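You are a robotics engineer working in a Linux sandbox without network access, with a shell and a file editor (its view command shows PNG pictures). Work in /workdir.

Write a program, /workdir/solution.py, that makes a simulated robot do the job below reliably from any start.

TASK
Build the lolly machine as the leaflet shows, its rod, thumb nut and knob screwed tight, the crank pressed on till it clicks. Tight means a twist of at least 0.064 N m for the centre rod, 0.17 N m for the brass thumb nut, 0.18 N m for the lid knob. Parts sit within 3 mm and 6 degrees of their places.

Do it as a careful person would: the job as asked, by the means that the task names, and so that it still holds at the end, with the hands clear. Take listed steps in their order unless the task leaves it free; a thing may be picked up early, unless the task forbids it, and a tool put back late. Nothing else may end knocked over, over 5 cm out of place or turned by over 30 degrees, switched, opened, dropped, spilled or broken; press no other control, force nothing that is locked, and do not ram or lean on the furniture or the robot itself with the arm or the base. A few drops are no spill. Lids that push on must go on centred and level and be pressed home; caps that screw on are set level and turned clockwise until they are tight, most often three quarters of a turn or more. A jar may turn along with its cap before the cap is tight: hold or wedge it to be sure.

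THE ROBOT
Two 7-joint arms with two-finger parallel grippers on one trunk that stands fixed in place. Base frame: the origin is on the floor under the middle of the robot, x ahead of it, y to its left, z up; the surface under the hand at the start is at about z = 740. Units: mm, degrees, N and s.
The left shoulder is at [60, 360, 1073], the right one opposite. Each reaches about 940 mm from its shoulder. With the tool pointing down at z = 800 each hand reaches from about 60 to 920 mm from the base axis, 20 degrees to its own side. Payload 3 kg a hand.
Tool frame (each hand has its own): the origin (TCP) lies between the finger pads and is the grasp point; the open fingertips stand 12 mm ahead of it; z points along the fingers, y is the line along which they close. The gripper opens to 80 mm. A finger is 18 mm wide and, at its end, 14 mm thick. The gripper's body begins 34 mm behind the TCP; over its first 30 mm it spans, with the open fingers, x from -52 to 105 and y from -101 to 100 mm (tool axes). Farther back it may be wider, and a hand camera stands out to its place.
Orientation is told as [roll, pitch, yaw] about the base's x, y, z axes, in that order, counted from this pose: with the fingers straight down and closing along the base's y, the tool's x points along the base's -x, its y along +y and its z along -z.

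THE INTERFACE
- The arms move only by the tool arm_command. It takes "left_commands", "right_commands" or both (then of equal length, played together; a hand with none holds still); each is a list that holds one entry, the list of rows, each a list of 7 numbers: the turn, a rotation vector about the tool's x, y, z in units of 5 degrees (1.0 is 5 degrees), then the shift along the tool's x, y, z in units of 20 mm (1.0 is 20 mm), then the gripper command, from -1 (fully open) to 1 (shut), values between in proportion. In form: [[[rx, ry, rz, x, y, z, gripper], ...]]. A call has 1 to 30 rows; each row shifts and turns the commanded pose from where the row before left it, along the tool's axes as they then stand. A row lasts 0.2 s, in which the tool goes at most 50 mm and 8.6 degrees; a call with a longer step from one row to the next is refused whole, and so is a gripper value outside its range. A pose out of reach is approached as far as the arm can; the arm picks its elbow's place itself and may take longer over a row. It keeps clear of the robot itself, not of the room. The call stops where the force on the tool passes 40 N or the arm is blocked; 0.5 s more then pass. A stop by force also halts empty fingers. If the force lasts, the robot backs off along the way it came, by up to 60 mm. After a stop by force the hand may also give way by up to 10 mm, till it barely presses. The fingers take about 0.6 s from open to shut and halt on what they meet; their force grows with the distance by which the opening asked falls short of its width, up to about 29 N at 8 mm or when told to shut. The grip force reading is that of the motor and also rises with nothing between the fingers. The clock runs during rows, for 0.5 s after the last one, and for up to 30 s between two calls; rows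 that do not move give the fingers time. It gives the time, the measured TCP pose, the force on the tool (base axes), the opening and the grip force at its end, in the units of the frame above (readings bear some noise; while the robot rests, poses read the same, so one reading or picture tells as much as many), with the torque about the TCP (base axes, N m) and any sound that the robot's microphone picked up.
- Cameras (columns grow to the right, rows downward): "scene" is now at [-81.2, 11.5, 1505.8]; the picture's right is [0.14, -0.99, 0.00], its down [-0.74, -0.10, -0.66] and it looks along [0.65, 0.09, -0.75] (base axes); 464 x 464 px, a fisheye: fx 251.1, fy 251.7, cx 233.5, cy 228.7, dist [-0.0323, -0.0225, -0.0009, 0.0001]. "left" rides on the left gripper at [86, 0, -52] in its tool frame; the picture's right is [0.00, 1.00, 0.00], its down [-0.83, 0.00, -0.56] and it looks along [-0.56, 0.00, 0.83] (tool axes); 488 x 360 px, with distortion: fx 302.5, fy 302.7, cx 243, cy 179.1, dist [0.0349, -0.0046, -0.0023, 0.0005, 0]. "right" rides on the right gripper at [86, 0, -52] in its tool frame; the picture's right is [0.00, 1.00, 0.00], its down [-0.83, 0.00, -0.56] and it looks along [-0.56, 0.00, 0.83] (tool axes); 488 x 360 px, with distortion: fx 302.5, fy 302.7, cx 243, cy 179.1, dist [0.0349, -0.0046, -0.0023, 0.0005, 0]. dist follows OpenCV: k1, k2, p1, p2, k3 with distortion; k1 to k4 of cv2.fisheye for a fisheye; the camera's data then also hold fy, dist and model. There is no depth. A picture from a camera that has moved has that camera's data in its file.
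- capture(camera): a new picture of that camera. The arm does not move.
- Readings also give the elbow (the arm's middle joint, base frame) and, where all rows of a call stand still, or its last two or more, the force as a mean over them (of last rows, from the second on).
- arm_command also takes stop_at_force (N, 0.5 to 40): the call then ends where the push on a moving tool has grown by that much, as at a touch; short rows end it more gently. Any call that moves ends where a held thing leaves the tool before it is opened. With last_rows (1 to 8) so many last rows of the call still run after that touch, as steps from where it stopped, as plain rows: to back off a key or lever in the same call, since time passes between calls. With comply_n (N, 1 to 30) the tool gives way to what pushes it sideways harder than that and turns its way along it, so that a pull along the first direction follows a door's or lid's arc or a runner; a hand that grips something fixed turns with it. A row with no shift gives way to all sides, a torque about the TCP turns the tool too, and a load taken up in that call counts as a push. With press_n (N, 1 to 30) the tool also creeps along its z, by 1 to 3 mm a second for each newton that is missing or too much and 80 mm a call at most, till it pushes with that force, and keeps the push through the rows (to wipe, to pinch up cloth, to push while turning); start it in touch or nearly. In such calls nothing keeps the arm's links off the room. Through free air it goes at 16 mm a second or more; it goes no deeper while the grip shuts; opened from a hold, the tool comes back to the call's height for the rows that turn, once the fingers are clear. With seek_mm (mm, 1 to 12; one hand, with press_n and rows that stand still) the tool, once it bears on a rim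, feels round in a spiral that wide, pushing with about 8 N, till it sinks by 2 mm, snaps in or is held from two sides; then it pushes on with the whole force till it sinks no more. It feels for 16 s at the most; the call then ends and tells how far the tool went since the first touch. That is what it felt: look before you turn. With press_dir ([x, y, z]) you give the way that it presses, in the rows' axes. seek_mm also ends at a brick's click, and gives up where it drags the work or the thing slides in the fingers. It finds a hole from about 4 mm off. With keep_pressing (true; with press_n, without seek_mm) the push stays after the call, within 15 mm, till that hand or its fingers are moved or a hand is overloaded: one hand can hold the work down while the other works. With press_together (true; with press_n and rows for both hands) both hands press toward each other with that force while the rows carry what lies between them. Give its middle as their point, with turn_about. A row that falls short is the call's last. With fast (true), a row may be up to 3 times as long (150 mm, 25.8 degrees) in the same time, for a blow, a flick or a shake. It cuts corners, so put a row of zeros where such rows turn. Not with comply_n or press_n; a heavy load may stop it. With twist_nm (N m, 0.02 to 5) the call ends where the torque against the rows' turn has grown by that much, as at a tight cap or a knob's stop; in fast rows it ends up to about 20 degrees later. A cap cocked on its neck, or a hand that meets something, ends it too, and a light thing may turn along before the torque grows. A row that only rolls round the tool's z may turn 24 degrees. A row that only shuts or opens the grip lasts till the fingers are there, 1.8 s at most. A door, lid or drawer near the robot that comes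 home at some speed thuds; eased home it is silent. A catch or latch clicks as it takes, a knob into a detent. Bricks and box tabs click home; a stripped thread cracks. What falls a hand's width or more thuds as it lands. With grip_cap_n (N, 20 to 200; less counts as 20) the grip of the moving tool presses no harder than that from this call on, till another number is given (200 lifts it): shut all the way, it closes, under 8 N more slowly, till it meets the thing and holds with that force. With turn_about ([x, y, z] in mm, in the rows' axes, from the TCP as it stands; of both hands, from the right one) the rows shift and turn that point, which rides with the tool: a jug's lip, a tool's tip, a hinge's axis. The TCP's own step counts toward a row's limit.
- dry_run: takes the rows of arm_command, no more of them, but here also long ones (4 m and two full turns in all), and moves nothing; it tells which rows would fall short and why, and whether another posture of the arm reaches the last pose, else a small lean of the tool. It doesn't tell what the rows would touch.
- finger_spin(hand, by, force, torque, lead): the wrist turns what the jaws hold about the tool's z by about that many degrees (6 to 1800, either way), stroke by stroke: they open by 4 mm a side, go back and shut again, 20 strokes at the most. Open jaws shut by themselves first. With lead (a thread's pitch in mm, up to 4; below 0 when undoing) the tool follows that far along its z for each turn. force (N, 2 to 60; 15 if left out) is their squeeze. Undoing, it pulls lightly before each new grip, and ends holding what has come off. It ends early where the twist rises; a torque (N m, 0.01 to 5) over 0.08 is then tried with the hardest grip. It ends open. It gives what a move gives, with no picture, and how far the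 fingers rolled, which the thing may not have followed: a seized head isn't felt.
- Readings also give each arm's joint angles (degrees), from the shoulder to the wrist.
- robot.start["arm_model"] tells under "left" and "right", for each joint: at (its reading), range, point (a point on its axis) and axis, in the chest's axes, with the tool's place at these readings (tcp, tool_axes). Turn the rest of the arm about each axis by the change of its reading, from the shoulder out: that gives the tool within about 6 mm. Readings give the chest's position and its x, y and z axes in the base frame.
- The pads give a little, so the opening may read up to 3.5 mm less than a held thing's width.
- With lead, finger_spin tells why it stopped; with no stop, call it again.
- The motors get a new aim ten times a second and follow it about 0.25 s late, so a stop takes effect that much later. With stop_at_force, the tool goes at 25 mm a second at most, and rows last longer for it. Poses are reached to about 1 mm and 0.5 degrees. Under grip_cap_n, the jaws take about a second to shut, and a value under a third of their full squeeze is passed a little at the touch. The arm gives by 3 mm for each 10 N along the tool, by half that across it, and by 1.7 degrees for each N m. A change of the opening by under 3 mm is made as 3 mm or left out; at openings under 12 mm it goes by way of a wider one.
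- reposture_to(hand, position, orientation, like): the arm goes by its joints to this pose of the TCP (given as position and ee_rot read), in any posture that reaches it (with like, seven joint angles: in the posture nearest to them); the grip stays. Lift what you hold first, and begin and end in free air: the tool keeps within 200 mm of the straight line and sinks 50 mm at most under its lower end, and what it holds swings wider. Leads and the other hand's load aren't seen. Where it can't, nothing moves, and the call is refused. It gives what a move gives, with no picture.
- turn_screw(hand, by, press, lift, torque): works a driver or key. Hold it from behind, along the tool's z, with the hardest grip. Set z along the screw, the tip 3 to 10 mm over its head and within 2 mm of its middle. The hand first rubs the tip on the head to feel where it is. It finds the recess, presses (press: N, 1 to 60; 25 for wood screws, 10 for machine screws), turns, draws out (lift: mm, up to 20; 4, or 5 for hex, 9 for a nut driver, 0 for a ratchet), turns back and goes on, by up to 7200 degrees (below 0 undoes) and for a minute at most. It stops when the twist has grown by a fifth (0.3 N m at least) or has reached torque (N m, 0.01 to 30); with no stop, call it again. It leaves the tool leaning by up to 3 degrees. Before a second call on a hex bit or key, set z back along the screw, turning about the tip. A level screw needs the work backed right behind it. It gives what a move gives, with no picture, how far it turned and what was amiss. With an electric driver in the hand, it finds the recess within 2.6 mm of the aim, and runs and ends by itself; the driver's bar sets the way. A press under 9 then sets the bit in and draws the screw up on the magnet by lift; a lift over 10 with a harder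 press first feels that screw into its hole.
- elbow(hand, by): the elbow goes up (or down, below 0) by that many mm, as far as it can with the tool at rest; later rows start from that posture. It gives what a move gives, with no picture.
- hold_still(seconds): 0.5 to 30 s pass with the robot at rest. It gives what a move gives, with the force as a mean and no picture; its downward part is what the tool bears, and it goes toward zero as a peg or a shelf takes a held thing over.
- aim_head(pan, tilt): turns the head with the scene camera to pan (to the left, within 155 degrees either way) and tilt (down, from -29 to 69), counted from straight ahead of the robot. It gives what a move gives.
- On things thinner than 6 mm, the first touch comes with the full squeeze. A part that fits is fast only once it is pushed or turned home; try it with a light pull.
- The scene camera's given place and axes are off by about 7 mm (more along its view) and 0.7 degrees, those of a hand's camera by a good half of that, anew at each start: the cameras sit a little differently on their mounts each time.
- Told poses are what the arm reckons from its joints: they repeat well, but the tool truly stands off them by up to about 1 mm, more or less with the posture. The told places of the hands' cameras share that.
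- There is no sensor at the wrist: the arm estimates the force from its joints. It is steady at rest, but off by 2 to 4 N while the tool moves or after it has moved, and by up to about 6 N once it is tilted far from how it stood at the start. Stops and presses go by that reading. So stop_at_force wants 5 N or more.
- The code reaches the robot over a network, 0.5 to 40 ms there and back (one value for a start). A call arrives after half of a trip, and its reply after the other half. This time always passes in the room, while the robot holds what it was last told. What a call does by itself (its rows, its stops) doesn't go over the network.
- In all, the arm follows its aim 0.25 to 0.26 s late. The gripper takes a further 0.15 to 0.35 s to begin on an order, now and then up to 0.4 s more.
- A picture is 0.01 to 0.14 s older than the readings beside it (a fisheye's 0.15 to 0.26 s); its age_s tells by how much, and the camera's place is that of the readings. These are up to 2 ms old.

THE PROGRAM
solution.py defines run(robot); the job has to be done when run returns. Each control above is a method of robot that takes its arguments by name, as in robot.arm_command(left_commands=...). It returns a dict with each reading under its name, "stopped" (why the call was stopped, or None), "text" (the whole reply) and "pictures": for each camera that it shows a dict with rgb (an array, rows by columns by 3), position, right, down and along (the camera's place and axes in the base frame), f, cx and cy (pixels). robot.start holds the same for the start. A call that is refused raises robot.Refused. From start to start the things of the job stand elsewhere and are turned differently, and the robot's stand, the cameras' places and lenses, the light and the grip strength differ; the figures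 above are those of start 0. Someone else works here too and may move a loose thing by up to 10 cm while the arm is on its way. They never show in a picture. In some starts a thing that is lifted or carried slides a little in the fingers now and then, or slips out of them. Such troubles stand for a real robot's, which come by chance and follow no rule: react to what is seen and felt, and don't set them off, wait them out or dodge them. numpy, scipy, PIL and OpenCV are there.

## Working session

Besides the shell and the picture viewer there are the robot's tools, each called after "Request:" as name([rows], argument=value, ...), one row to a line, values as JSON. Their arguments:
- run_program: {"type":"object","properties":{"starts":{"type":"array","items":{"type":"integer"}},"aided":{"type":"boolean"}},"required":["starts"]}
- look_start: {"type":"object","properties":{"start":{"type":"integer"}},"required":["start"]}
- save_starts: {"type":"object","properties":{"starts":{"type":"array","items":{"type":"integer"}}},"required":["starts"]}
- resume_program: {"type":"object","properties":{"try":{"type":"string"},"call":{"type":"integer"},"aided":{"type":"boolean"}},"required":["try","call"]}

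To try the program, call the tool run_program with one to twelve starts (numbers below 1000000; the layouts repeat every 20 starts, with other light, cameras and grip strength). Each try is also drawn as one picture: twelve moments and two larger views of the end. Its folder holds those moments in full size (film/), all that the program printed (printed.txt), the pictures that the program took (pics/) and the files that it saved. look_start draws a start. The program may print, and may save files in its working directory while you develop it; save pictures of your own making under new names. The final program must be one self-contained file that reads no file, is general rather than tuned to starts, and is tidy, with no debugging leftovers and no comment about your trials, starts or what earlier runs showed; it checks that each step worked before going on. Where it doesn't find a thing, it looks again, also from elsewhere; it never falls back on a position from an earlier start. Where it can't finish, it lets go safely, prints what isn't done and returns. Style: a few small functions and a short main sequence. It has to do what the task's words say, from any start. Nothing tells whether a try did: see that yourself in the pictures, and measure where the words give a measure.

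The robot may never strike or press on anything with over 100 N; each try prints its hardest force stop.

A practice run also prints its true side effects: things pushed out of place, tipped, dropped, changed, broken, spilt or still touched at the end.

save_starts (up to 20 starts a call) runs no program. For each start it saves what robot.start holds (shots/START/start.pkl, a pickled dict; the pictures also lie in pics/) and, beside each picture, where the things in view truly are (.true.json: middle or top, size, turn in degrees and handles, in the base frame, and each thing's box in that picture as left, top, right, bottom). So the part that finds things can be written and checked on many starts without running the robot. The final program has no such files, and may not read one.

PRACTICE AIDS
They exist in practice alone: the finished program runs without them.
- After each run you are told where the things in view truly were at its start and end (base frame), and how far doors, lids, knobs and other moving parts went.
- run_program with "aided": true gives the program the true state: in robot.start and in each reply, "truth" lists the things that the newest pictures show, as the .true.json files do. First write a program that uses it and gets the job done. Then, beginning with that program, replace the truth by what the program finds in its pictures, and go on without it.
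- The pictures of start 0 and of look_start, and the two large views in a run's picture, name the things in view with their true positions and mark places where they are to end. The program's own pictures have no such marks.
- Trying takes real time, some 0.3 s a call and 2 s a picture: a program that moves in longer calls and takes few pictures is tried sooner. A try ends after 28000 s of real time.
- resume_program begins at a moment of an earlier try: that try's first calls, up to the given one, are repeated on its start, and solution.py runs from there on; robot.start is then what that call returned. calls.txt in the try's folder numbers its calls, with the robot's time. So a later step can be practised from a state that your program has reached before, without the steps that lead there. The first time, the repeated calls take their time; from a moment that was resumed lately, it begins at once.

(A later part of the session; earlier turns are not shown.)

```bash
cd /workdir && cat src/k_handle.py
```

```text
def measure(bench, views, name):
    """Refines the place of a part that is about to be taken; the last picture must show it there, unless it is hidden."""
    place, shape = bench.places[name], SHAPES[name]
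    lean, heading = 0.03 * (name == 'rod' and in_holder(bench, name)), has_heading(name, place)
    nudges = grid(span(8, 1), span(8, 1), [0], [0], [0], span(12 * heading, 3))
    pose, edges = refit(views, shape, place, (3, 3, 0.1, lean, lean, 4 * heading), shift(*place[:3, 3]), nudges)
    last = fit(views[-1:], shape, pose, (0.1, 0.1), (2,))[1]
    debug('measure', name, views[-1], [(name, pose)], as_six(inv(place) @ pose), edges, last)
    if last > 0.21:
        bench.places[name] = pose
    elif views[-1].count(shape, place) > 30:
        raise Trouble(f'the {name} is not where it was')


def measure_load(hand, views, spread=(0.08, 0.5, 1.5, 0.5, 0.5, 0.5)):
    """Finds how the load sits in the fingers, and tells how far it has slid, in mm and degrees.

    A single picture is believed about a slide only if that fits far better, and about a change of depth only as far as
    the load has also moved across the picture.
    """
    name, expected = hand.load, hand.pose @ hand.held
    about = shift(*hand.pose[:3, 3]) @ turn(z=yaw_of(hand.pose @ DOWN))
    nudges = np.r_[grid(span(6, 1), [0], np.arange(-10, 5), [0], span(18, 3)), grid([0], [0], [0], span(6, 2), span(6, 2), span(36, 2))]
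    kept = refit(views, SHAPES[name], expected, spread, about, grid([0]))
    slid = refit(views, SHAPES[name], expected, (1, 0.5, 1, 2, 2, 2), about, nudges, 0.08 if len(views) == 1 else 0.03)
    pose, edges = slid if slid[1] > kept[1] * (1.5 if len(views) == 1 else 1) else kept
    if len(views) == 1:
        sight, slide = unit(centre(name, pose) - views[0].camera[:3, 3]), centre(name, pose) - centre(name, kept[0])
        depth, across = slide @ sight, np.linalg.norm(np.cross(slide, sight))
        pose = shift(*(np.clip(depth, -across, across) - depth) * sight) @ pose
    for view in views: debug('load', name, view, [(name, pose)], as_six(inv(about) @ pose @ inv(expected) @ about), kept[1], slid[1], hand.width, 'SLID' * (pose is slid[0] and len(views) == 1))
    hand.held = inv(hand.pose) @ pose
    return np.linalg.norm(as_six(inv(about) @ pose @ inv(expected) @ about))


def close_in(bench, name, plan):
    """Brings the open fingers down around a part, correcting its place from pictures on the way."""
    hand, grip, views = plan.hand, plan.grip, []
    goal = plan.place @ grip.skew @ grip.pose
    gaps = [gap_to(moved_spheres(shift(z=65) @ goal[None], hand_spheres(wide)), bench.obstacles([name])) for wide in (20, 40, 60, 80)]
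    widest = 20 * np.cumprod(np.array(gaps) > np.clip(plan.take, 0, 10)).sum()
    bench.travel(hand, shift(z=125 if plan.take < 12 else 65) @ goal, max(opening_for(grip), widest))
    for height in 65, 25, 0:
        if hand.move(shift(z=height) @ goal, speed=60, stop_at_force=8) and hand.pose[2, 3] > goal[2, 3] + 2:
            raise Trouble(f'something is in the way of the {name}')
        if height:
            views.append(hand.look().behind(*others_than(bench, name)))
            measure(bench, views, name)
            goal = over_table(bench.places[name] @ grip.skew @ grip.pose, opening_for(grip))
        if height == 65:
            hand.grip(opening_for(grip))
    hand.settle(shift(z=1) @ hand.pose if hand.stopped else goal)


def grasp(bench, name, plan):
    """Shuts the fingers on a part; the grip counts as failed until they are found to hold it."""
    hand, grip = plan.hand, plan.grip
    bench.places[name], bench.touched = plan.place, name
    bench.failed_grips.append(plan.place @ grip.skew @ grip.pose)
    bench.make_way(hand)
    close_in(bench, name, plan)
    hand.grip(0)
    debug('gripped', name, None, None, hand.width, grip.width, hand.force)
    if not max(grip.width - 3.5, 1) < hand.width < grip.width + max(grip.play - 8, 3.5):
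        hand.grip(opening_for(grip))
        raise Trouble(f'the fingers missed the {name}')
    bench.failed_grips.pop()
    hand.origin = bench.places.pop(name) @ grip.skew
    hand.load, hand.held, hand.taken_at = name, inv(hand.pose) @ hand.origin, hand.pose
    measure_load(hand, [hand.look().behind(*bench.shapes())], (0.3, 1, 0.08, 0.5, 0.3, 1))


def take(bench, name, plan):
    """Lifts a part; one that has fallen by the dish is also drawn out from under what overhangs there."""
    hand, dish = plan.hand, bench.places['body'] @ SEATS['dish']
    grasp(bench, name, plan)
    hand.reach(shift(z=45 if name in SLOTS else 20) @ hand.pose, speed=80)
    if 'coin' in bench.built and np.linalg.norm(centre(name, plan.place) - dish[:3, 3]) < 45:
        hand.move(shift(*-45 * dish[:3, 1]) @ hand.pose, stop_at_force=6)


def aim_for(hand, goal):
    """The tool pose that brings the held part to a goal; a round part keeps the tool's heading."""
    if not has_heading(hand.load, goal):
        goal = goal @ turn(z=yaw_of(inv(goal) @ hand.pose @ hand.held))
    return goal @ inv(hand.held)


def release(bench, hand):
    """Opens the fingers a little, and notes where that leaves the load."""
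    name, hand.load = hand.load, None
    bench.places[name] = hand.pose @ hand.held
    hand.grip(min(float(hand.width) + (4.5 if name in ('coin', 'seat') and hand.width < 6 else 10), 80))


def lift_off(hand):
    hand.reach(shift(z=30) @ hand.pose, speed=80)


def set_down(bench, hand, goal):
    """Lowers the load toward a goal until it touches, and lets go."""
    name, height = hand.load, 40 if hand.load == 'rod' else 20
    bench.park(bench.other(hand))
    bench.travel(hand, shift(z=height + 5) @ over_table(goal @ inv(hand.held), hand.width))
    view = hand.look()
    measure_load(hand, [view])
    if name in SLOTS:
        with contextlib.suppress(Trouble):
            measure_load(hand, [view, side_view(bench, hand)])
    pose = over_table(aim_for(hand, goal), hand.width)
    hand.reach(shift(z=height) @ pose, speed=50)
    hand.move(over_table(shift(z=-5) @ pose, hand.width), speed=25, stop_at_force=14 if name == 'body' else 5)
    debug('set down', name, None, None, as_six(inv(goal) @ hand.pose @ hand.held), hand.force)
    if (hand.pose - pose)[2, 3] > 6 and goal is not hand.origin:
        raise Trouble(f'something lies under the {name}')
    release(bench, hand)
    bench.places[name] = goal
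    lift_off(hand)


def put_back(bench, hand):
    """Sets the load down as it lay; or on a free spot, if it came from the holder or has turned too far in the fingers."""
    name, before = hand.load, bench.supposing(**{hand.load: hand.origin})
    as_it_lay, as_taken = bench.rate(hand, [hand.origin @ inv(hand.held), hand.taken_at], hand.width)
    if in_holder(before, name) or name != 'body' and as_it_lay < min(as_taken, 0) - 3:
        lean = resting(name, hand.origin if name == 'rod' else hand.taken_at @ hand.held)
        goals = free_spots(before, name, upright(name)) @ lean
        hand.origin = goals[bench.rate(hand, goals @ inv(hand.held), hand.width).argmax()]
    set_down(bench, hand, hand.origin)


# ---------------------------------------------------------------- building
```

```bash
cd /workdir && cat src/a_head.py src/b_shape.py src/c_parts.py
```

```text
"""Builds the lolly machine with two arms.

Poses are 4x4 matrices in the base frame, in mm. Parts are found by colour, then measured by fitting the
edges of their models to hand-camera pictures: on the table before each grip, in the fingers before each
insertion, and in the machine afterwards.
"""
import collections
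import contextlib
import copy
import functools
import itertools

import cv2
import numpy as np
from scipy.spatial import ConvexHull
from scipy.spatial.transform import Rotation, Slerp

TABLE = 740.0
UP = np.array([0.0, 0.0, 1.0])
DOWN = np.diag([-1.0, 1.0, -1.0, 1.0])


# ---------------------------------------------------------------- poses

def unit(v):
    return v / np.maximum(np.linalg.norm(v, axis=-1, keepdims=True), 1e-9)


def shift(x=0.0, y=0.0, z=0.0):
    pose = np.eye(4)
    pose[:3, 3] = x, y, z
    return pose


def turn(x=0.0, y=0.0, z=0.0):
    """The turn by a rotation vector in degrees."""
    pose = np.eye(4)
    pose[:3, :3] = cv2.Rodrigues(np.radians([x, y, z]))[0]
    return pose


def nudge(six):
    return shift(*six[:3]) @ turn(*six[3:])


def as_six(pose):
    return np.r_[pose[:3, 3], Rotation.from_matrix(pose[:3, :3]).as_rotvec(degrees=True)]


def inv(pose):
    return np.linalg.inv(pose)


def carry(pose, points):
    return np.asarray(points, float) @ pose[:3, :3].T + pose[:3, 3]


def yaw_of(pose):
    return np.degrees(np.arctan2(pose[1, 0], pose[0, 0]))


def wrap(angle):
    return (angle + 180) % 360 - 180


def on_table(x, y, yaw=0.0):
    return shift(x, y, TABLE) @ turn(z=yaw)


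def tool(x=0.0, y=0.0, z=0.0, yaw=0.0, tilt=0.0):
    """A tool pose. At yaw 0 the camera is on the -x side; a positive tilt brings it up over the fingers."""
    return shift(x, y, z) @ turn(z=yaw) @ turn(y=tilt) @ DOWN


def between(poses, marks, wanted):
    """Interpolates poses that stand at rising marks."""
    poses = np.array(poses)
    result = np.tile(np.eye(4), (len(wanted), 1, 1))
    result[:, :3, :3] = Slerp(marks, Rotation.from_matrix(poses[:, :3, :3]))(np.minimum(wanted, marks[-1])).as_matrix()
    result[:, :3, 3] = np.transpose([np.interp(wanted, marks, column) for column in poses[:, :3, 3].T])
    return result


def grid(*steps):
    """All nudges made of the given lists of three shifts and three turns."""
    six = np.array(list(itertools.product(*steps, *[[0.0]] * (6 - len(steps)))))
    poses = np.tile(np.eye(4), (len(six), 1, 1))
    poses[:, :3, 3], poses[:, :3, :3] = six[:, :3], Rotation.from_rotvec(six[:, 3:], degrees=True).as_matrix()
    return poses


def span(half, step):
    return np.arange(-half, half + step / 2, step)


# ---------------------------------------------------------------- solid models

def lathe(*profile, sides=36):
    """A solid of revolution, as rings of vertices; the (radius, height) profile runs counter-clockwise."""
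    angles = (np.arange(sides) + 0.5) * 2 * np.pi / sides
    return np.array([np.c_[r * np.cos(angles), r * np.sin(angles), np.full(sides, z)] for r, z in profile])


def loft(*levels):
    """A solid through (outline, height) levels, from the bottom up; outlines run counter-clockwise."""
    rings = [np.c_[outline, np.full(len(outline), z)] for outline, z in levels]
    bottom, top = (np.broadcast_to(0.8 * ring[0] + 0.2 * ring.mean(0), ring.shape) for ring in (rings[0], rings[-1]))
    return np.array([bottom, *rings, top])


def rectangle(x0, x1, y0, y1):
    return np.array([(x0, y0), (x1, y0), (x1, y1), (x0, y1)], float)


def box(x0, x1, y0, y1, z0, z1):
    return loft((rectangle(x0, x1, y0, y1), z0), (rectangle(x0, x1, y0, y1), z1))


def squircle(half, power=4.0, sides=40):
    angles = (np.arange(sides) + 0.5) * 2 * np.pi / sides
    rays = np.c_[np.cos(angles), np.sin(angles)]
    return half * rays / (np.abs(rays) ** power).sum(1, keepdims=True) ** (1 / power)


def mirrored(solid):
    return [solid, solid[:, ::-1] * (-1, 1, 1)]


class Shape:
    """A union of solids: its triangles, and points along its edges with the normals of both faces."""

    def __init__(self, *solids, rounding=0.0, spacing=2.0, dark=False):
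        self.solids, self.dark, edges, triangles = solids, dark, [], []
        for rings in solids:
            following = np.roll(rings, -1, 1)
            a, b, c, d = rings[:-1], following[:-1], following[1:], rings[1:]
            normal = unit(np.cross(c - a, d - b))
            first = 0 if np.allclose(rings[0], rings[-1]) else 1
            edges += [np.stack([a, b, normal, np.roll(normal, 1, 0)], -2)[first:].reshape(-1, 4, 3),
                      np.stack([a, d, normal, np.roll(normal, 1, 1)], -2).reshape(-1, 4, 3)]
            triangles += [np.stack(corners, -2).reshape(-1, 3, 3) for corners in ((a, b, c), (a, c, d))]
        edges, triangles = np.concatenate(edges), np.concatenate(triangles)
        area = np.linalg.norm(np.cross(triangles[:, 1] - triangles[:, 0], triangles[:, 2] - triangles[:, 0]), axis=1)
        self.triangles = triangles[area > 1e-6]
        length = np.linalg.norm(edges[:, 1] - edges[:, 0], axis=1)
        flat = (edges[:, 2] * edges[:, 3]).sum(1)
        count = np.where((length > 1e-6) & (flat < 0.9999), np.maximum(np.round(length / spacing), 1), 0).astype(int)
        which = np.repeat(np.arange(len(edges)), count)
        along = (np.arange(len(which)) - np.repeat(np.cumsum(count) - count, count) + 0.5) / count[which]
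        run = edges[which, 1] - edges[which, 0]
        self.points, self.tangents = edges[which, 0] + run * along[:, None], unit(run)
        self.normals, self.sharp, self.rounding = edges[which, 2:], flat[which] < 0.88, rounding
        self.corners = self.normals.sum(1) / np.maximum(1 + flat[which, None], 0.5)
        vertices = self.triangles.reshape(-1, 3)
        self.hull = vertices[ConvexHull(vertices).vertices]
        self.middle = (self.points.min(0) + self.points.max(0)) / 2
        self.radius = np.linalg.norm(self.points - self.middle, axis=1).max()

    def scatter(self, count, up=None):
        """Points strewn over the surface, or over the faces that are turned up."""
        a, b, c = np.moveaxis(self.triangles, 1, 0)
        normals, random = np.cross(b - a, c - a), np.random.default_rng(0)
        area = np.linalg.norm(normals, axis=1) * (1 if up is None else np.maximum(unit(normals) @ up, 0) ** 2)
        return (random.dirichlet((1, 1, 1), (count, 1)) @ random.choice(self.triangles, count, p=area / area.sum()))[:, 0]

    def spread_points(self):
        """A few points that cover the shape evenly."""
        chosen = self.points[:1]
        for _ in range(int(8 + self.radius / 3)):
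            chosen = np.r_[chosen, [self.points[np.linalg.norm(self.points[:, None] - chosen, axis=2).min(1).argmax()]]]
        return chosen

    def outline(self, pose):
        """The creases and contours that face the origin: their points, tangents, and points just off them."""
        sight = unit(inv(pose)[:3, 3] - self.points)
        facing = np.einsum('nij,nj->ni', self.normals, sight) > 0.02
        contour = facing[:, 0] != facing[:, 1]
        seen = contour | (facing[:, 0] & self.sharp)
        points, tangents, corners = self.points[seen], self.tangents[seen], self.corners[seen]
        aside = unit(np.cross(sight[seen], tangents))
        jut = (corners * aside).sum(1, keepdims=True) * contour[seen, None]
        return points - self.rounding * (jut - np.sign(jut)) * aside, tangents, points + 0.2 * corners


def hidden(points, blockers):
    """Which points lie behind one of the (shape, pose) blockers, seen from the origin."""
    result, directions = np.zeros(len(points), bool), unit(points)
    for shape, pose in blockers:
        near = ~result & (np.linalg.norm(np.cross(directions, carry(pose, shape.middle)), axis=1) < shape.radius + 1)
        if near.any():
            a, b, c = np.moveaxis(carry(pose, shape.triangles), 1, 0).astype(np.float32)
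            normal = np.cross(b - a, c - a)
            depth = (normal * a).sum(1)
            a, b, c, normal, depth = (v[depth < 0] for v in (a, b, c, normal, depth))
            rays = points[near].astype(np.float32)
            covered = rays @ normal.T < depth
            for p, q in ((a, b), (b, c), (c, a)):
                covered &= rays @ np.cross(p, q).T <= 0
            result[near] = covered.any(1)
    return result


class Wire:
    """Straight edges that hide nothing and show from any side."""
    middle, radius, dark = np.zeros(3), -1.0, False

    def __init__(self, *lines):
        self.points = np.concatenate([np.linspace(a, b, 12) for a, b in lines])
        self.tangents = np.repeat(unit(np.diff(lines, axis=1))[:, 0], 12, 0)

    def outline(self, _pose):
        return self.points, self.tangents, self.points


# ---------------------------------------------------------------- the kit
# Each part has its own frame as it sits in the machine: z up from its underside, the front toward -y.

def ring(*profile):
    return lathe(*profile, profile[0])


def forward(solid, height=0.0):
    """Lays a solid of revolution so that its axis points to the front."""
    return carry(shift(z=height) @ turn(x=90), solid)


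def body_solids():
    half = [(23, -111), (28, -109), (32.3, -105), (57.3, -50.5), (57.3, 47.5), (54.3, 54.5), (47.3, 57.5)]
    foot = np.array(half + [(-x, y) for x, y in half[::-1]])
    rail = np.array([(29.8, -59.2), (29.8, -50.5), (25.8, -50.5), (25.8, -56.3), (21, -56.3), (21, -59.2)])
    return [loft((foot, 0), (foot, 7.7)),
            loft((squircle(51), 7.7), (squircle(43.2), 24.5), (squircle(39.8), 93), (squircle(33), 105)),
            box(-29.8, 29.8, -50.5, -38, 7.7, 81.8), box(-29.8, 29.8, -59.2, -50.5, 7.7, 26.5),
            *mirrored(loft((rail, 26.5), (rail, 81.8))),
            carry(shift(y=-86.3), ring((17.3, 7.7), (19.8, 7.7), (19.8, 13.4), (17.3, 13.4))),
            lathe((2.9, 105), (2.9, 116.4), (0, 116.4), sides=16)]


def globe_profile():
    angles = np.linspace(-1, 1, 13) * np.arccos(0.6)
    return [(30, 0), *zip(50 * np.cos(angles), 50 + 50 * np.sin(angles)), (30, 100), (27.1, 100), (27.1, 91)]


def holder_solids():
    slot = [box(-29.8, 29.8, 5, 12.8, 7, 28), *mirrored(box(25.9, 29.8, -4.5, 5, 7, 28))]
    return [box(-120, 70, -24.8, 24.8, 0, 7.3), box(70, 120, -30, 30, 0, 35),
            *(solid + (x, 0, 0) for x in (-80, 10) for solid in slot)]


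SHAPES = {
    'leaflet': Shape(loft((rectangle(-210, 210, -96, 96), 0), (rectangle(-210, 210, 50, 60), 265)), spacing=8),
    'holder': Shape(*holder_solids(), spacing=4),
    'body': Shape(*body_solids()),
    'dish': Shape(lathe((0, 0), (16, 0), (17, 10), (21, 17.4), (20, 17.4), (16, 10), (14.7, 1.9), (0, 1.9))),
    'chute': Shape(box(-25, 25, -2.3, 2.3, 0, 28), box(-13.9, 13.9, -19.5, -2.3, 22, 24),
                   *mirrored(box(11, 13.9, -19.5, -2.3, 5.6, 22)), rounding=0.5),
    'coin': Shape(box(-25, 25, -2.5, 2.5, 0, 46),
                  forward(lathe((14, 2.5), (14, 13.5), (4, 13.5), (4, 20.9), (0, 20.9)), 18), rounding=0.5),
    'crank': Shape(box(-19.4, 19.4, -22, -10.4, -4.5, 4.5),
                   forward(lathe((4, 10.4), (4, 0), (8.1, 0), (8.1, 10.4), (0, 10.4))), rounding=1.6),
    'rod': Shape(lathe((0, 0), (6, 0), (6, 126), (3.7, 126), (3.7, 184), (0, 184), sides=20)),
    'bowl': Shape(ring((6.6, 0), (32.4, 0), (32.4, 32.5), (29, 32.5), (29, 4), (6.6, 4))),
    'rotor': Shape(ring((6.6, 0), (27.4, 0), (27.4, 10), (10.9, 10), (10.9, 20), (6.6, 20))),
    'guard': Shape(ring((6.6, 0), (27.4, 0), (27.4, 2.6), (10.9, 2.6), (10.9, 16.8), (6.6, 16.8))),
    'seat': Shape(ring((25.3, 0), (28.5, 0), (28.5, 5.5), (34, 5.5), (34, 15.5), (30.7, 15.5), (30.7, 9.2), (25.3, 9.2)), dark=True),
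    'globe': Shape(lathe(*globe_profile())),
    'plate': Shape(ring((4.8, 0), (25.5, 0), (25.5, 6.2), (29.9, 6.2), (29.9, 8.9), (10.9, 8.9), (10.9, 16.9), (4.8, 16.9))),
    'nut': Shape(ring((4.2, 0), (11.7, 0), (11.7, 14.2), (4.2, 14.2))),
    'lid': Shape(ring((4.8, 0), (34, 0), (34, 11), (33.2, 16.5), (31, 21.3), (25, 26.2), (15, 30.1), (4.8, 32.2))),
    'knob': Shape(lathe((0, 0), (9.6, 0), (9.6, 6), (13.9, 6), (13.9, 18.9), (11.8, 21), (0, 21)), spacing=1, dark=True),
}
BARE, RED, BLUE, YELLOW, BLACK, WOOD, GREY, UNSEEN = range(8)
COLOURS = dict.fromkeys(SHAPES, GREY) | {'holder': WOOD, 'body': RED, 'bowl': RED, 'lid': RED, 'guard': BLUE, 'coin': YELLOW,
                                         'rotor': YELLOW, 'nut': YELLOW, 'seat': BLACK, 'knob': BLACK}
FINGER = Shape(box(-9.3, 9.6, -0.2, 15.5, -6.8, 10.5),
               loft(*[(rectangle(-11.5, 11.5, 10, 29), z) for z in (-37, -22)], (rectangle(-9.5, 9.5, 7, 17), -6)), spacing=20)


def pad_edges(width):
    """The straight edges of both finger pads, in the tool frame."""
    lines = np.array([((9, 1.5, 9.4), (9, 8, 9.4)), ((9, 9.35, 8.4), (9, 9.43, -4.6)),
                      ((7.5, 7.97, -6.13), (-6, 7.97, -6.13)), ((-7.56, 1.5, -6.13), (-7.56, 7, -6.13))]) + (0, width / 2, 0)
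    return Wire(*lines, *lines * (1, -1, 1))


SEATS = {'dish': shift(0, -86.3, 7.7), 'chute': shift(0, -53.3, 26.2), 'coin': shift(0, -53.3, 54.1),
         'crank': shift(0, -66.8, 71.7), 'rod': shift(z=105), 'bowl': shift(z=105), 'rotor': shift(z=109),
         'guard': shift(z=129), 'seat': shift(z=132.8), 'globe': shift(z=141.9), 'plate': shift(z=235.8),
         'nut': shift(z=252.8), 'lid': shift(z=239.8), 'knob': shift(z=272)}
SLOTS = {'coin': shift(10, 2.2, 7.6) @ turn(x=2), 'rod': shift(95, 0, 6)}
REVERSIBLE = ('crank', 'globe', 'nut')
KEYED = ('leaflet', 'holder', 'body', 'chute', 'coin', 'crank')

# The tool's pose in the part's frame, the width between the pads, how much wider they come down, how their shutting
# turns the part, and whether the grip is only for want of room for a better one.
Grip = collections.namedtuple('Grip', 'pose width play skew makeshift', defaults=[12, np.eye(4), False])

# How a part may be held to fit it. At the globe seat the inner finger has to come down over the ledge, not beside it.
GRIPS = {
    'dish': [Grip(tool(z=19, yaw=90, tilt=-22), 42)],
    'chute': [Grip(tool(0, 0, *pose), 50) for pose in ((27, 90, 0), (27, 90, 14), (28.5, -90, 20))],
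    'coin': [Grip(tool(z=46.5), 5), *(Grip(tool(0, 0, 42, yaw, tilt), 50) for yaw, tilt in ((90, 20), (-90, 0)))],
    'crank': [Grip(tool(0, -16.5, 0, yaw, tilt) @ shift(z=-9), 40) for yaw, tilt in ((90, 0), (-90, 20))],
    'rod': [Grip(tool(z=160), 7.5)],
    'bowl': [Grip(tool(0, y, 28, tilt=45) @ shift(z=-5), 3.5) for y in (-30.2, 30.2)],
    'rotor': [Grip(tool(z=24, tilt=45) @ shift(z=-3), 22)],
    'guard': [Grip(tool(z=17, tilt=45) @ shift(z=-3), 22)],
    'seat': [Grip(tool(0, y, 22.7, tilt=45) @ shift(z=-3), 3, 6) for y in (-32.2, 32.2)],
    'globe': [Grip(tool(z=102, tilt=tilt) @ shift(z=-3), 60) for tilt in (40, -40)],
    'plate': [Grip(tool(z=z, tilt=tilt), 22) for z, tilt in ((22.5, 0), (24.5, -25), (24.5, 25))],
    'nut': [Grip(tool(z=14.5), 23)],
    'lid': [Grip(tool(z=z, tilt=tilt), 68) for z, tilt in ((15, 0), (16.5, -15), (16.5, 15))],
    'knob': [Grip(tool(z=17), 28)],
}


@functools.cache
def machine_shape(*parts):
    return Shape(*SHAPES['body'].solids, *(carry(SEATS[name], solid) for name in parts for solid in SHAPES[name].solids))


# The room that the larger things take, as boxes (x, y, half width, half depth, top, its slope) in their frames.
BOXES = {'body': [(0, -4, 58, 62, 8), (0, -76, 48, 10, 8), (0, -98, 38, 13, 14), (0, 0, 45, 45, 117), (0, -52, 30, 8, 82)],
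         'holder': [(0, 0, 120, 25, 8), (95, 0, 25, 30, 35), (-80, 4, 30, 9, 28), (10, 4, 30, 9, 28)],
         'leaflet': [(0, -30, 214, 156, 135, 61), (0, 73, 214, 27, 268)]}
```

```bash
cd /workdir && cat src/f_hand.py src/g_bench.py src/i_find.py
```

```text
# ---------------------------------------------------------------- moving a hand

class Trouble(Exception):
    """A step did not go as it should."""


class Slip(Trouble):
    """A part has left the fingers."""

    def __init__(self, name, pose):
        super().__init__(f'the {name} slipped out of the fingers')
        self.name, self.pose = name, pose


class Hand(Arm):
    """One arm with its gripper and camera, and its latest readings."""

    def __init__(self, robot, side):
        super().__init__(side, robot.start)
        self.robot, self.side = robot, side
        self.read(robot.start)
        self.opening, self.load, self.held, self.origin, self.taken_at = 80, None, None, None, None
        picture = robot.start['pictures'][side]
        camera = shift(*picture['position'])
        camera[:3, :3] = Rotation.from_matrix(np.transpose([picture[k] for k in ('right', 'down', 'along')])).as_matrix()
        self.mount = inv(self.pose) @ camera

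    def read(self, reply):
        position, angles, self.joints, self.force, self.torque, self.width = (
            np.array(reply[f'{self.side}_{key}'], float)
            for key in ('position', 'ee_rot', 'joint angles', 'contact_force', 'wrist_torque', 'width'))
        self.pose = shift(*position) @ turn(z=angles[2]) @ turn(y=angles[1]) @ turn(x=angles[0]) @ DOWN
        self.text, self.stopped = reply['text'], reply['stopped']

    def call(self, control, **arguments):
        try:
            self.read(getattr(self.robot, control)(**arguments))
        except self.robot.Refused as refusal:
            raise Trouble(f'the robot refused a move: {refusal}') from refusal
        if self.load and (self.width < 1 or 'left the tool' in self.text):
            name, self.load = self.load, None
            raise Slip(name, self.pose @ self.held)

    def play(self, steps, **options):
        """Plays steps (three shifts and three turns each, in the tool's axes) until the robot stops them."""
        rows = [[*map(float, (*step[3:] / 5, *step[:3] / 20, 1 - self.opening / 40))] for step in steps]
        for first in range(0, len(rows), 30):
            self.call('arm_command', **{f'{self.side}_commands': [rows[first:first + 30]]}, **options)
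            if self.stopped:
                break
        return self.stopped

    def move(self, *poses, speed=240.0, **options):
        """Goes through the poses, easing in and out, at up to `speed` mm a second. Tells why it stopped, if it did."""
        path = [self.pose, *poses]
        legs = np.linalg.norm([as_six(inv(a) @ b).reshape(2, 3) for a, b in itertools.pairwise(path)], axis=2)
        marks = np.r_[0, np.cumsum((legs / (speed / 5, min(speed / 12, 8.3))).max(1) + 1e-4)]
        count = np.arange(1, int(marks[-1] + min(marks[-1], speed / 100) + 1) + 1)
        pace = np.minimum(np.minimum(count, count[::-1]), 1 + speed / 100)
        stations = between(path, marks, np.r_[0, np.cumsum(pace)] * marks[-1] / pace.sum())
        return self.play([as_six(inv(a) @ b) for a, b in itertools.pairwise(stations)], **options)

    def stay(self, rows=2, **options):
        return self.play(np.zeros((rows, 6)), **options)

    def miss(self, pose):
        """How far the tool is from a pose, in mm and degrees."""
        return np.linalg.norm(as_six(inv(self.pose) @ pose))

    def reach(self, *poses, **options):
        """Goes through free air."""
        if self.move(*poses, **options) or self.miss(poses[-1]) > 8 and (self.stay(4) or self.miss(poses[-1]) > 12):
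            debug('held up', '', None, None, as_six(inv(self.pose) @ poses[-1]), self.joints)
            raise Trouble(f'the {self.side} hand was held up: {self.stopped or "out of reach"}')

    def settle(self, pose, speed=100.0):
        """Goes through free air and takes out what is left of the error."""
        for _ in range(4):
            self.reach(pose, speed=speed)
            if self.miss(pose) < 0.4:
                break

    def grip(self, opening):
        self.opening = opening
        self.stay(1)

    def drifted(self):
        """Whether the elbow has wandered far from the place that plans assume for it."""
        elbows = self.links(np.array([self.joints, self.postures([self.pose])[0][0]]))[:, 2] @ (*self.pivots[3], 1)
        return np.linalg.norm(elbows[0] - elbows[1]) > 110

    def load_spheres(self):
        if not self.load:
            return []
        return [(*point, 4) for point in carry(self.held, SHAPES[self.load].spread_points)]

    def bulk(self):
        return self.spheres(self.joints[None], self.width, self.load_spheres())[0]

    def fingers(self):
        return [(FINGER, self.pose @ turn(z=angle) @ shift(y=self.width / 2)) for angle in (0, 180)]

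    def look(self):
        self.stay(1)
        picture = self.robot.capture(camera=self.side)['pictures'][self.side]
        return View(picture, self.pose @ self.mount, self.fingers())

    def route(self, goal, height):
        """Poses and postures on the way across at a height, from over the hand to over the goal; None if out of reach."""
        rise, fall = (np.linspace(pose, shift(z=max(height - pose[2, 3], 0)) @ pose, 5) for pose in (self.pose, goal))
        rising, rise_slack = self.postures(rise, self.joints)
        falling, fall_slack = self.postures(fall, self.postures([goal])[0][0])
        joints = np.linspace(rising[-1], falling[-1], 26)
        poses = self.links(joints)[:, -1] @ self.tool
        poses[:, 2, 3] = np.linspace(rise[-1, 2, 3], fall[-1, 2, 3], 26)
        poses[[0, -1]] = rise[-1], fall[-1]
        return (poses, self.postures(poses, joints)[0]) if min(*rise_slack[1:], *fall_slack) > -5 else None


# ---------------------------------------------------------------- the bench

def prisms(name, pose):
    """The room that a thing takes, as prisms: (pose of the top, half sizes, rounding)."""
    if name in BOXES:
        return [(pose @ shift(x, y, top) @ turn(*slope), (a, b), 0) for x, y, a, b, top, *slope in BOXES[name]]
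    points, middle = carry(pose, SHAPES[name].points), carry(pose, SHAPES[name].middle)[:2]
    radii, top = np.linalg.norm(points[:, :2] - middle, axis=1), points[:, 2].max()
    steps = itertools.pairwise((0, 14, 27, np.inf) if name == 'globe' else (0, np.inf))
    return [(shift(*middle, top - upper), (0, 0), radii[points[:, 2] > top - lower - 2].max()) for upper, lower in steps]


def gap_to(spheres, obstacles):
    """The least gap of each set of spheres to the prisms."""
    gap = np.full(len(spheres), 999.0)
    for pose, half, rounding in obstacles:
        local = carry(inv(pose), spheres[..., :3])
        aside = np.maximum(np.linalg.norm(np.maximum(abs(local[..., :2]) - half, 0), axis=-1) - rounding, 0)
        gap = np.minimum(gap, (np.hypot(aside, np.maximum(local[..., 2], 0)) - spheres[..., 3]).min(1))
    return gap


def gap_between(spheres, others):
    """The least gap of each set of spheres to one other set."""
    distance = np.linalg.norm(spheres[:, :, None, :3] - others[:, :3], axis=-1)
    return (distance - spheres[:, :, None, 3] - others[:, 3]).min((1, 2))


class Bench:
    """What is known of the things on the table, and the two hands that work among them."""

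    def __init__(self, robot):
        self.hands = [Hand(robot, side) for side in ('left', 'right')]
        self.places, self.built, self.failed_grips, self.area, self.touched = {}, [], [], None, None
        self.loose = {'crank', *THREADS}

    def other(self, hand):
        return self.hands[hand is self.hands[0]]

    def machine(self):
        body = self.places['body']
        return {'body': body, **{name: body @ SEATS[name] for name in self.built}}

    def to_fit(self):
        return [name for name in SEATS if name not in self.built]

    def supposing(self, gone=(), built=(), **places):
        """A copy to plan with, in which some things are gone, fitted or in other places."""
        trial = copy.copy(self)
        trial.built = [*self.built, *built]
        trial.places = {name: pose for name, pose in (self.places | places).items() if name not in (*gone, *built)}
        return trial

    def things(self, ignore=()):
        things = {**self.places, **(self.machine() if 'body' in self.places else {})}
        return {name: pose for name, pose in things.items() if name not in ignore}

    def shapes(self, ignore=()):
        return [(SHAPES[name], pose) for name, pose in self.things(ignore).items()]

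    def obstacles(self, ignore=()):
        shoulders = [(shift(*hand.pivots[0]), (0, 0), 110) for hand in self.hands if 'shoulders' not in ignore]
        return shoulders + [prism for name, pose in self.things(ignore).items() for prism in prisms(name, pose)]

    def rate(self, hand, poses, opening, ignore=(), beside=None):
        """How much room, in mm or degrees, the arm has at each tool pose and on its way down to it."""
        poses = np.array(poses)
        joints, slack = hand.postures(poses)
        spheres = hand.spheres(joints, opening)
        apart = gap_between(spheres, self.other(hand).rest_bulk) - 70 if beside is None else gap_between(spheres, beside)
        slack = np.minimum(slack, hand.postures(shift(z=130) @ poses, joints)[1])
        obstacles = self.obstacles(ignore)
        forearm = 4 * (gap_to(spheres[:, -6:], obstacles) - 6)  # unlike the hand, it cannot feel its way
        return np.min([np.where(slack > -2, slack, -99), 12 + abs(joints[:, 5]), apart, gap_to(spheres, obstacles), forearm], 0)

    def way(self, hand, goal):
        """A hand's route to a goal at the lowest height that clears everything; None if none does."""
        options, other = [(4, None)], self.other(hand).bulk()
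        for height in np.arange(max(min(hand.pose[2, 3], goal[2, 3]), TABLE + 140), TABLE + 520, 30):
            route = hand.route(goal, height)
            if route:
                spheres = hand.spheres(route[1], hand.width, hand.load_spheres())
                apart = gap_between(spheres, other)
                apart = apart.min() + max(26 - max(min(apart[[0, -1]]), 10), 0)
                options.append((min(gap_to(spheres, self.obstacles()).min(), apart, 25), route))
                if options[-1][0] == 25:
                    break
        if options[-1][0] < 25: debug('tight travel', hand.side, None, None, max(option[0] for option in options))
        return max(options, key=lambda option: option[0])[1]

    def lowered(self, hand, poses, joints, goal):
        """A route that rises only where something is in the way: a load is carried low, where a fall does little harm."""
        spheres = hand.spheres(joints, hand.width, hand.load_spheres())
        obstacles = [*self.obstacles(['shoulders']), (shift(z=TABLE + 5), (2000, 2000), 0)]
        heights = poses[:, 2, 3] - sum(5 * (gap_to(spheres - (0, 0, drop, 0), obstacles) > 25) for drop in range(5, 500, 5))
        heights[[0, -1]] = np.maximum(heights[[0, -1]], (hand.pose[2, 3], goal[2, 3]))
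        apart = abs(np.arange(len(poses)) - np.arange(len(poses))[:, None])
        heights = (heights - 60 * np.maximum(apart - 1, 0)).max(1)
        return [shift(z=height - pose[2, 3]) @ pose for height, pose in zip(heights, poses)]

    def travel(self, hand, goal, opening=None):
        """Takes a hand across and slowly down to a pose, feeling its way if that is cramped; the jaws move on the way down."""
        route = self.way(hand, goal)
        if route is None:
            raise Trouble(f'the {hand.side} hand finds no clear way')
        if hand.load:
            hand.reach(*self.lowered(hand, *route, goal), speed=80 if hand.load == 'body' else 180)
        else:
            hand.reach(*route[0])
        hand.opening = hand.opening if opening is None else opening
        cramped = gap_to(moved_spheres(goal[None], hand_spheres(hand.width if hand.load else hand.opening)), self.obstacles())[0] < 5
        hand.reach(goal, speed=60, **({'stop_at_force': 10} if cramped else {}))

    def park(self, hand):
        """Takes a hand out of the way, and there brings its elbow back up if that has drifted."""
        if hand.miss(hand.rest) > 20:
            self.travel(hand, hand.rest)
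        if hand.drifted():
            debug('drift', hand.side, None, None, hand.joints)
            with contextlib.suppress(Trouble):
                hand.call('reposture_to', hand=hand.side, position=hand.rest[:3, 3].tolist(),
                          orientation=[0, 0, float(yaw_of(hand.rest @ DOWN))], like=hand.rest_joints.tolist())
            debug('drift', hand.side, None, None, hand.joints)

    def make_way(self, hand):
        """Readies an empty hand for work, with the other one parked unless that holds something."""
        if not self.other(hand).load:
            self.park(self.other(hand))
            if hand.drifted():
                self.park(hand)

    def look_at(self, point, distance, yaws=range(0, 360, 30), tilt=0):
        """A picture of a point, from as near to the given distance as a free hand has room for."""
        options = []
        for hand, extra, lean in itertools.product([hand for hand in self.hands if not hand.load], (0, 40, 80, 160), (0, 25)):
            back = shift(*-carry(hand.mount, (0, 0, distance + extra)))
            poses = [tool(*point, yaw, max(tilt - lean, -40)) @ back for yaw in yaws]
            beside = self.other(hand).bulk() if self.other(hand).load else None
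            for pose, room in zip(poses, self.rate(hand, poses, 80, beside=beside)):
                options.append((min(room, 22) - extra / 20 - lean / 4 - hand.miss(pose) / 200, hand, pose))
        for _, hand, pose in sorted([option for option in options if option[0] > -10], key=lambda option: -option[0]):
            self.make_way(hand)
            if self.way(hand, pose):
                self.travel(hand, pose, 80)
                return hand.look()
        raise Trouble('no camera can be brought to look there')

    def free(self, name, poses):
        """The gap to the other things at each of a thing's poses on the table; below 0 outside the area in use."""
        corners = carry(poses[0], SHAPES[name].hull)[:, :2]
        corners = corners[np.pad(ConvexHull(corners).vertices, (0, 1), 'wrap')]
        along = np.r_[0, np.cumsum(np.linalg.norm(np.diff(corners, axis=0), axis=1))]
        rim = [(*(np.interp(mark, along, column) for column in corners.T), TABLE) for mark in np.arange(0, along[-1], 10)]
        spheres = moved_spheres(poses @ inv(poses[0]), np.pad(rim, ((0, 0), (0, 1))))
        outside = (spheres[..., :2] @ self.area[:, :2].T + self.area[:, 2]).max((1, 2))
        return np.where(outside > 5, -1, gap_to(spheres, self.obstacles([name])))


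# ---------------------------------------------------------------- finding things

def survey(bench, hand):
    """Pictures of the hand's half of the table."""
    bench.park(bench.other(hand))
    views = []
    for x, y in (400, 400), (400, 130), (620, 130), (720, 265), (620, 400):
        bench.travel(hand, tool(x, y * hand.outward, TABLE + 340, tilt=15 * (x < 700)), 80)
        views.append(hand.look())
    return views


def shift_mount(hand, views, change):
    hand.mount = hand.mount @ change
    for view in views:
        view.camera = view.camera @ change


def centre_camera(hand, views):
    """Finds roughly where a camera truly sits, from where it sees the finger pads."""
    trials, told = grid(span(10, 0.8), span(10, 0.8), span(18, 2)), inv(hand.mount)
    match = share([view.seen_from(np.eye(4)).edge_match(pad_edges(hand.width), told, trials @ told) for view in views])
    shift_mount(hand, views, inv(trials[match.argmax()]))


def calibrate(bench, views):
    """Fits both cameras' mounts and the places of the bold parts to all the survey pictures at once."""
    names = [name for name in bench.places if COLOURS[name] not in (GREY, WOOD) and name not in SLOTS or name == 'plate']
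    parts = [(h, n, view) for h, hand in enumerate(bench.hands) for view in views[hand] for n, name in enumerate(names)
             if view.inside(view.project(bench.places[name][:3, 3]), 10)]
    pads = [(h, view.seen_from(hand.mount), pad_edges(hand.width)) for h, hand in enumerate(bench.hands) for view in views[hand]]

    def place(values, n):
        x, y, yaw = values[18 + 3 * n:21 + 3 * n]
        return bench.places[names[n]] @ shift(x, y) @ turn(z=yaw)

    def scene(values):
        undo, places = [inv(nudge(six)) for six in values[:12].reshape(2, 6)], [place(values, n) for n in range(len(names))]
        return [(view, SHAPES[names[n]], undo[h] @ inv(view.camera) @ shift(*values[12 + 3 * h:15 + 3 * h]) @ places[n])
                for h, n, view in parts] + [(view, wire, undo[h] @ inv(view.camera)) for h, view, wire in pads]

    values, _ = adjust(scene, [2, 2, 2, 0.4, 0.4, 0.4] * 2 + [0.3] * 6 + [3, 3, 1] * len(names), (6, 4, 3, 2, 2))
    debug('calibrated', '', None, None, values[:18])
    bench.places.update({name: place(values, n) for n, name in enumerate(names)})
    for hand, six in zip(bench.hands, values[:12].reshape(2, 6)):
        shift_mount(hand, views[hand], nudge(six))


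def note(bench, name, pose):
    """Records where a thing is; what stands in the holder goes with it."""
    if name == 'holder':
        for part, slot in SLOTS.items():
            if 'holder' not in bench.places or in_holder(bench, part):
                bench.places[part] = pose @ slot
    if name in REVERSIBLE and pose[2, 2] < 0:
        pose = pose @ shift(z=2 * SHAPES[name].middle[2]) @ turn(y=180)
    bench.places[name] = pose


def in_holder(bench, name):
    return name in SLOTS and name in bench.places and np.allclose(bench.places[name], bench.places['holder'] @ SLOTS[name], atol=5)


def views_around(bench, name, point):
    """Close pictures of a point where a thing should be, from as many of three sides as can be reached."""
    views = []
    for side, tilt in (-105, -15), (0, 0), (105, -15):
        with contextlib.suppress(Trouble):
            views.append(bench.look_at(point, min(130 + 2 * SHAPES[name].radius, 340), span(30, 15) + side, tilt))
    if not views:
        raise Trouble(f'no camera gets near the {name}')
    return views


def best_fit(views, name, fits):
    """The best (share of edges, pose) of a thing; a picture that it lies outside of counts as not matching."""
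    return max([(edges * np.mean([view.inside(view.project(centre(name, pose))) for view in views]), pose) for pose, edges in fits],
               key=lambda entry: entry[0])


def make_sure(bench, name, point, leans):
    """Looks for a thing from close by and notes how it lies; tells whether it is there."""
    views = views_around(bench, name, point)
    in_sight = [view.behind(*others_than(bench, name)) for view in views]
    fits = [*fit_resting(in_sight, name, point, leans)]
    score, pose = locate(bench, views, name, leans[:4])
    if score > 0.55 and np.linalg.norm(centre(name, pose) - point) < 60 + SHAPES[name].radius:
        point = centre(name, pose)
        fits += fit_resting(in_sight, name, point, leans)
    if len(leans) > 1 and best_fit(views, name, fits)[0] < 0.62:
        fits += fit_propped(in_sight, name, point)
    edges, pose = best_fit(views, name, fits)
    colour = colour_match(colour_maps(bench, views, name), name, pose[None])[0]
    for view in views: debug('closer', name, view, [(name, pose)], edges, colour, pose[2, :3], centre(name, pose))
    found = edges + max(colour, 0.4) / 3 > (0.42 if name == 'globe' else 0.53) and (colour > 0 or len(views) > 1 and edges > 0.4)
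    if found:
        note(bench, name, pose)
    return found


def search(bench, name, near, leans):
    """Finds a thing, looking first near a point, then all over the table, and then also on the other things."""
    points, mistaken = np.array([(x, y) for x in (380, 560, 740) for y in (-420, -140, 140, 420)]), []
    unlike = [other for other in bench.places if COLOURS[other] != COLOURS[name] and other != 'leaflet']
    for gone, point in itertools.product(((), unlike), [near, *points[np.hypot(*(points - near[:2]).T).argsort()]]):
        with contextlib.suppress(Trouble):
            view = bench.look_at((*point[:2], TABLE), 380, tilt=20).behind(*mistaken[1:])
            score, pose = locate(bench.supposing(gone), [view], name, leans[:4])
            debug('search', name, view, [(name, pose)] * (pose is not None), score)
            if score > 0.55:
                if make_sure(bench, name, centre(name, pose), leans):
                    return
                mistaken.append((SHAPES[name], pose))
    raise Trouble(f'the {name} is nowhere to be seen')


def search_holder(bench, name):
    """Finds the holder again and tells whether a part stands in it."""
    search(bench, 'holder', bench.places['holder'][:3, 3], [upright('holder')])
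    slot = bench.places['holder'] @ SLOTS[name]
    views = [view.behind(*others_than(bench, name)) for view in views_around(bench, name, centre(name, slot))]
    pose, edges = refit(views, SHAPES[name], slot, (2, 2, 0.5, 2, 2, 2), slot, grid(span(4, 1), span(4, 1)))
    for view in views: debug('slot', name, view, [(name, pose)], as_six(inv(slot) @ pose), edges)
    if edges > 0.36:
        bench.places[name] = slot
    return edges > 0.36


def find_things(bench):
    views = {hand: survey(bench, hand) for hand in bench.hands[::-1]}
    for hand in views:
        centre_camera(hand, views[hand])
    doubts = {}
    for names in (('leaflet', 'body', 'rotor', 'guard', 'seat', 'plate', 'knob'),
                  ('holder', 'bowl', 'lid', 'globe', 'dish', 'chute', 'crank', 'nut')):
        for name in names:
            score, pose = locate(bench, sum(views.values(), []), name, [upright(name)])
            debug('found', name, None, [(name, pose)], score)
            if score > 0.55:
                note(bench, name, pose)
            if score < (0.7 if name == 'leaflet' else 1):
                doubts[name] = centre(name, pose) if score else np.array([560, 0, TABLE])
        calibrate(bench, views)
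    for name, near in doubts.items():
        search(bench, name, near, [upright(name)])
    corners = np.concatenate([carry(pose, shape.hull)[:, :2] for shape, pose in bench.shapes()])
    bench.area = ConvexHull(corners).equations


# ---------------------------------------------------------------- planning
```

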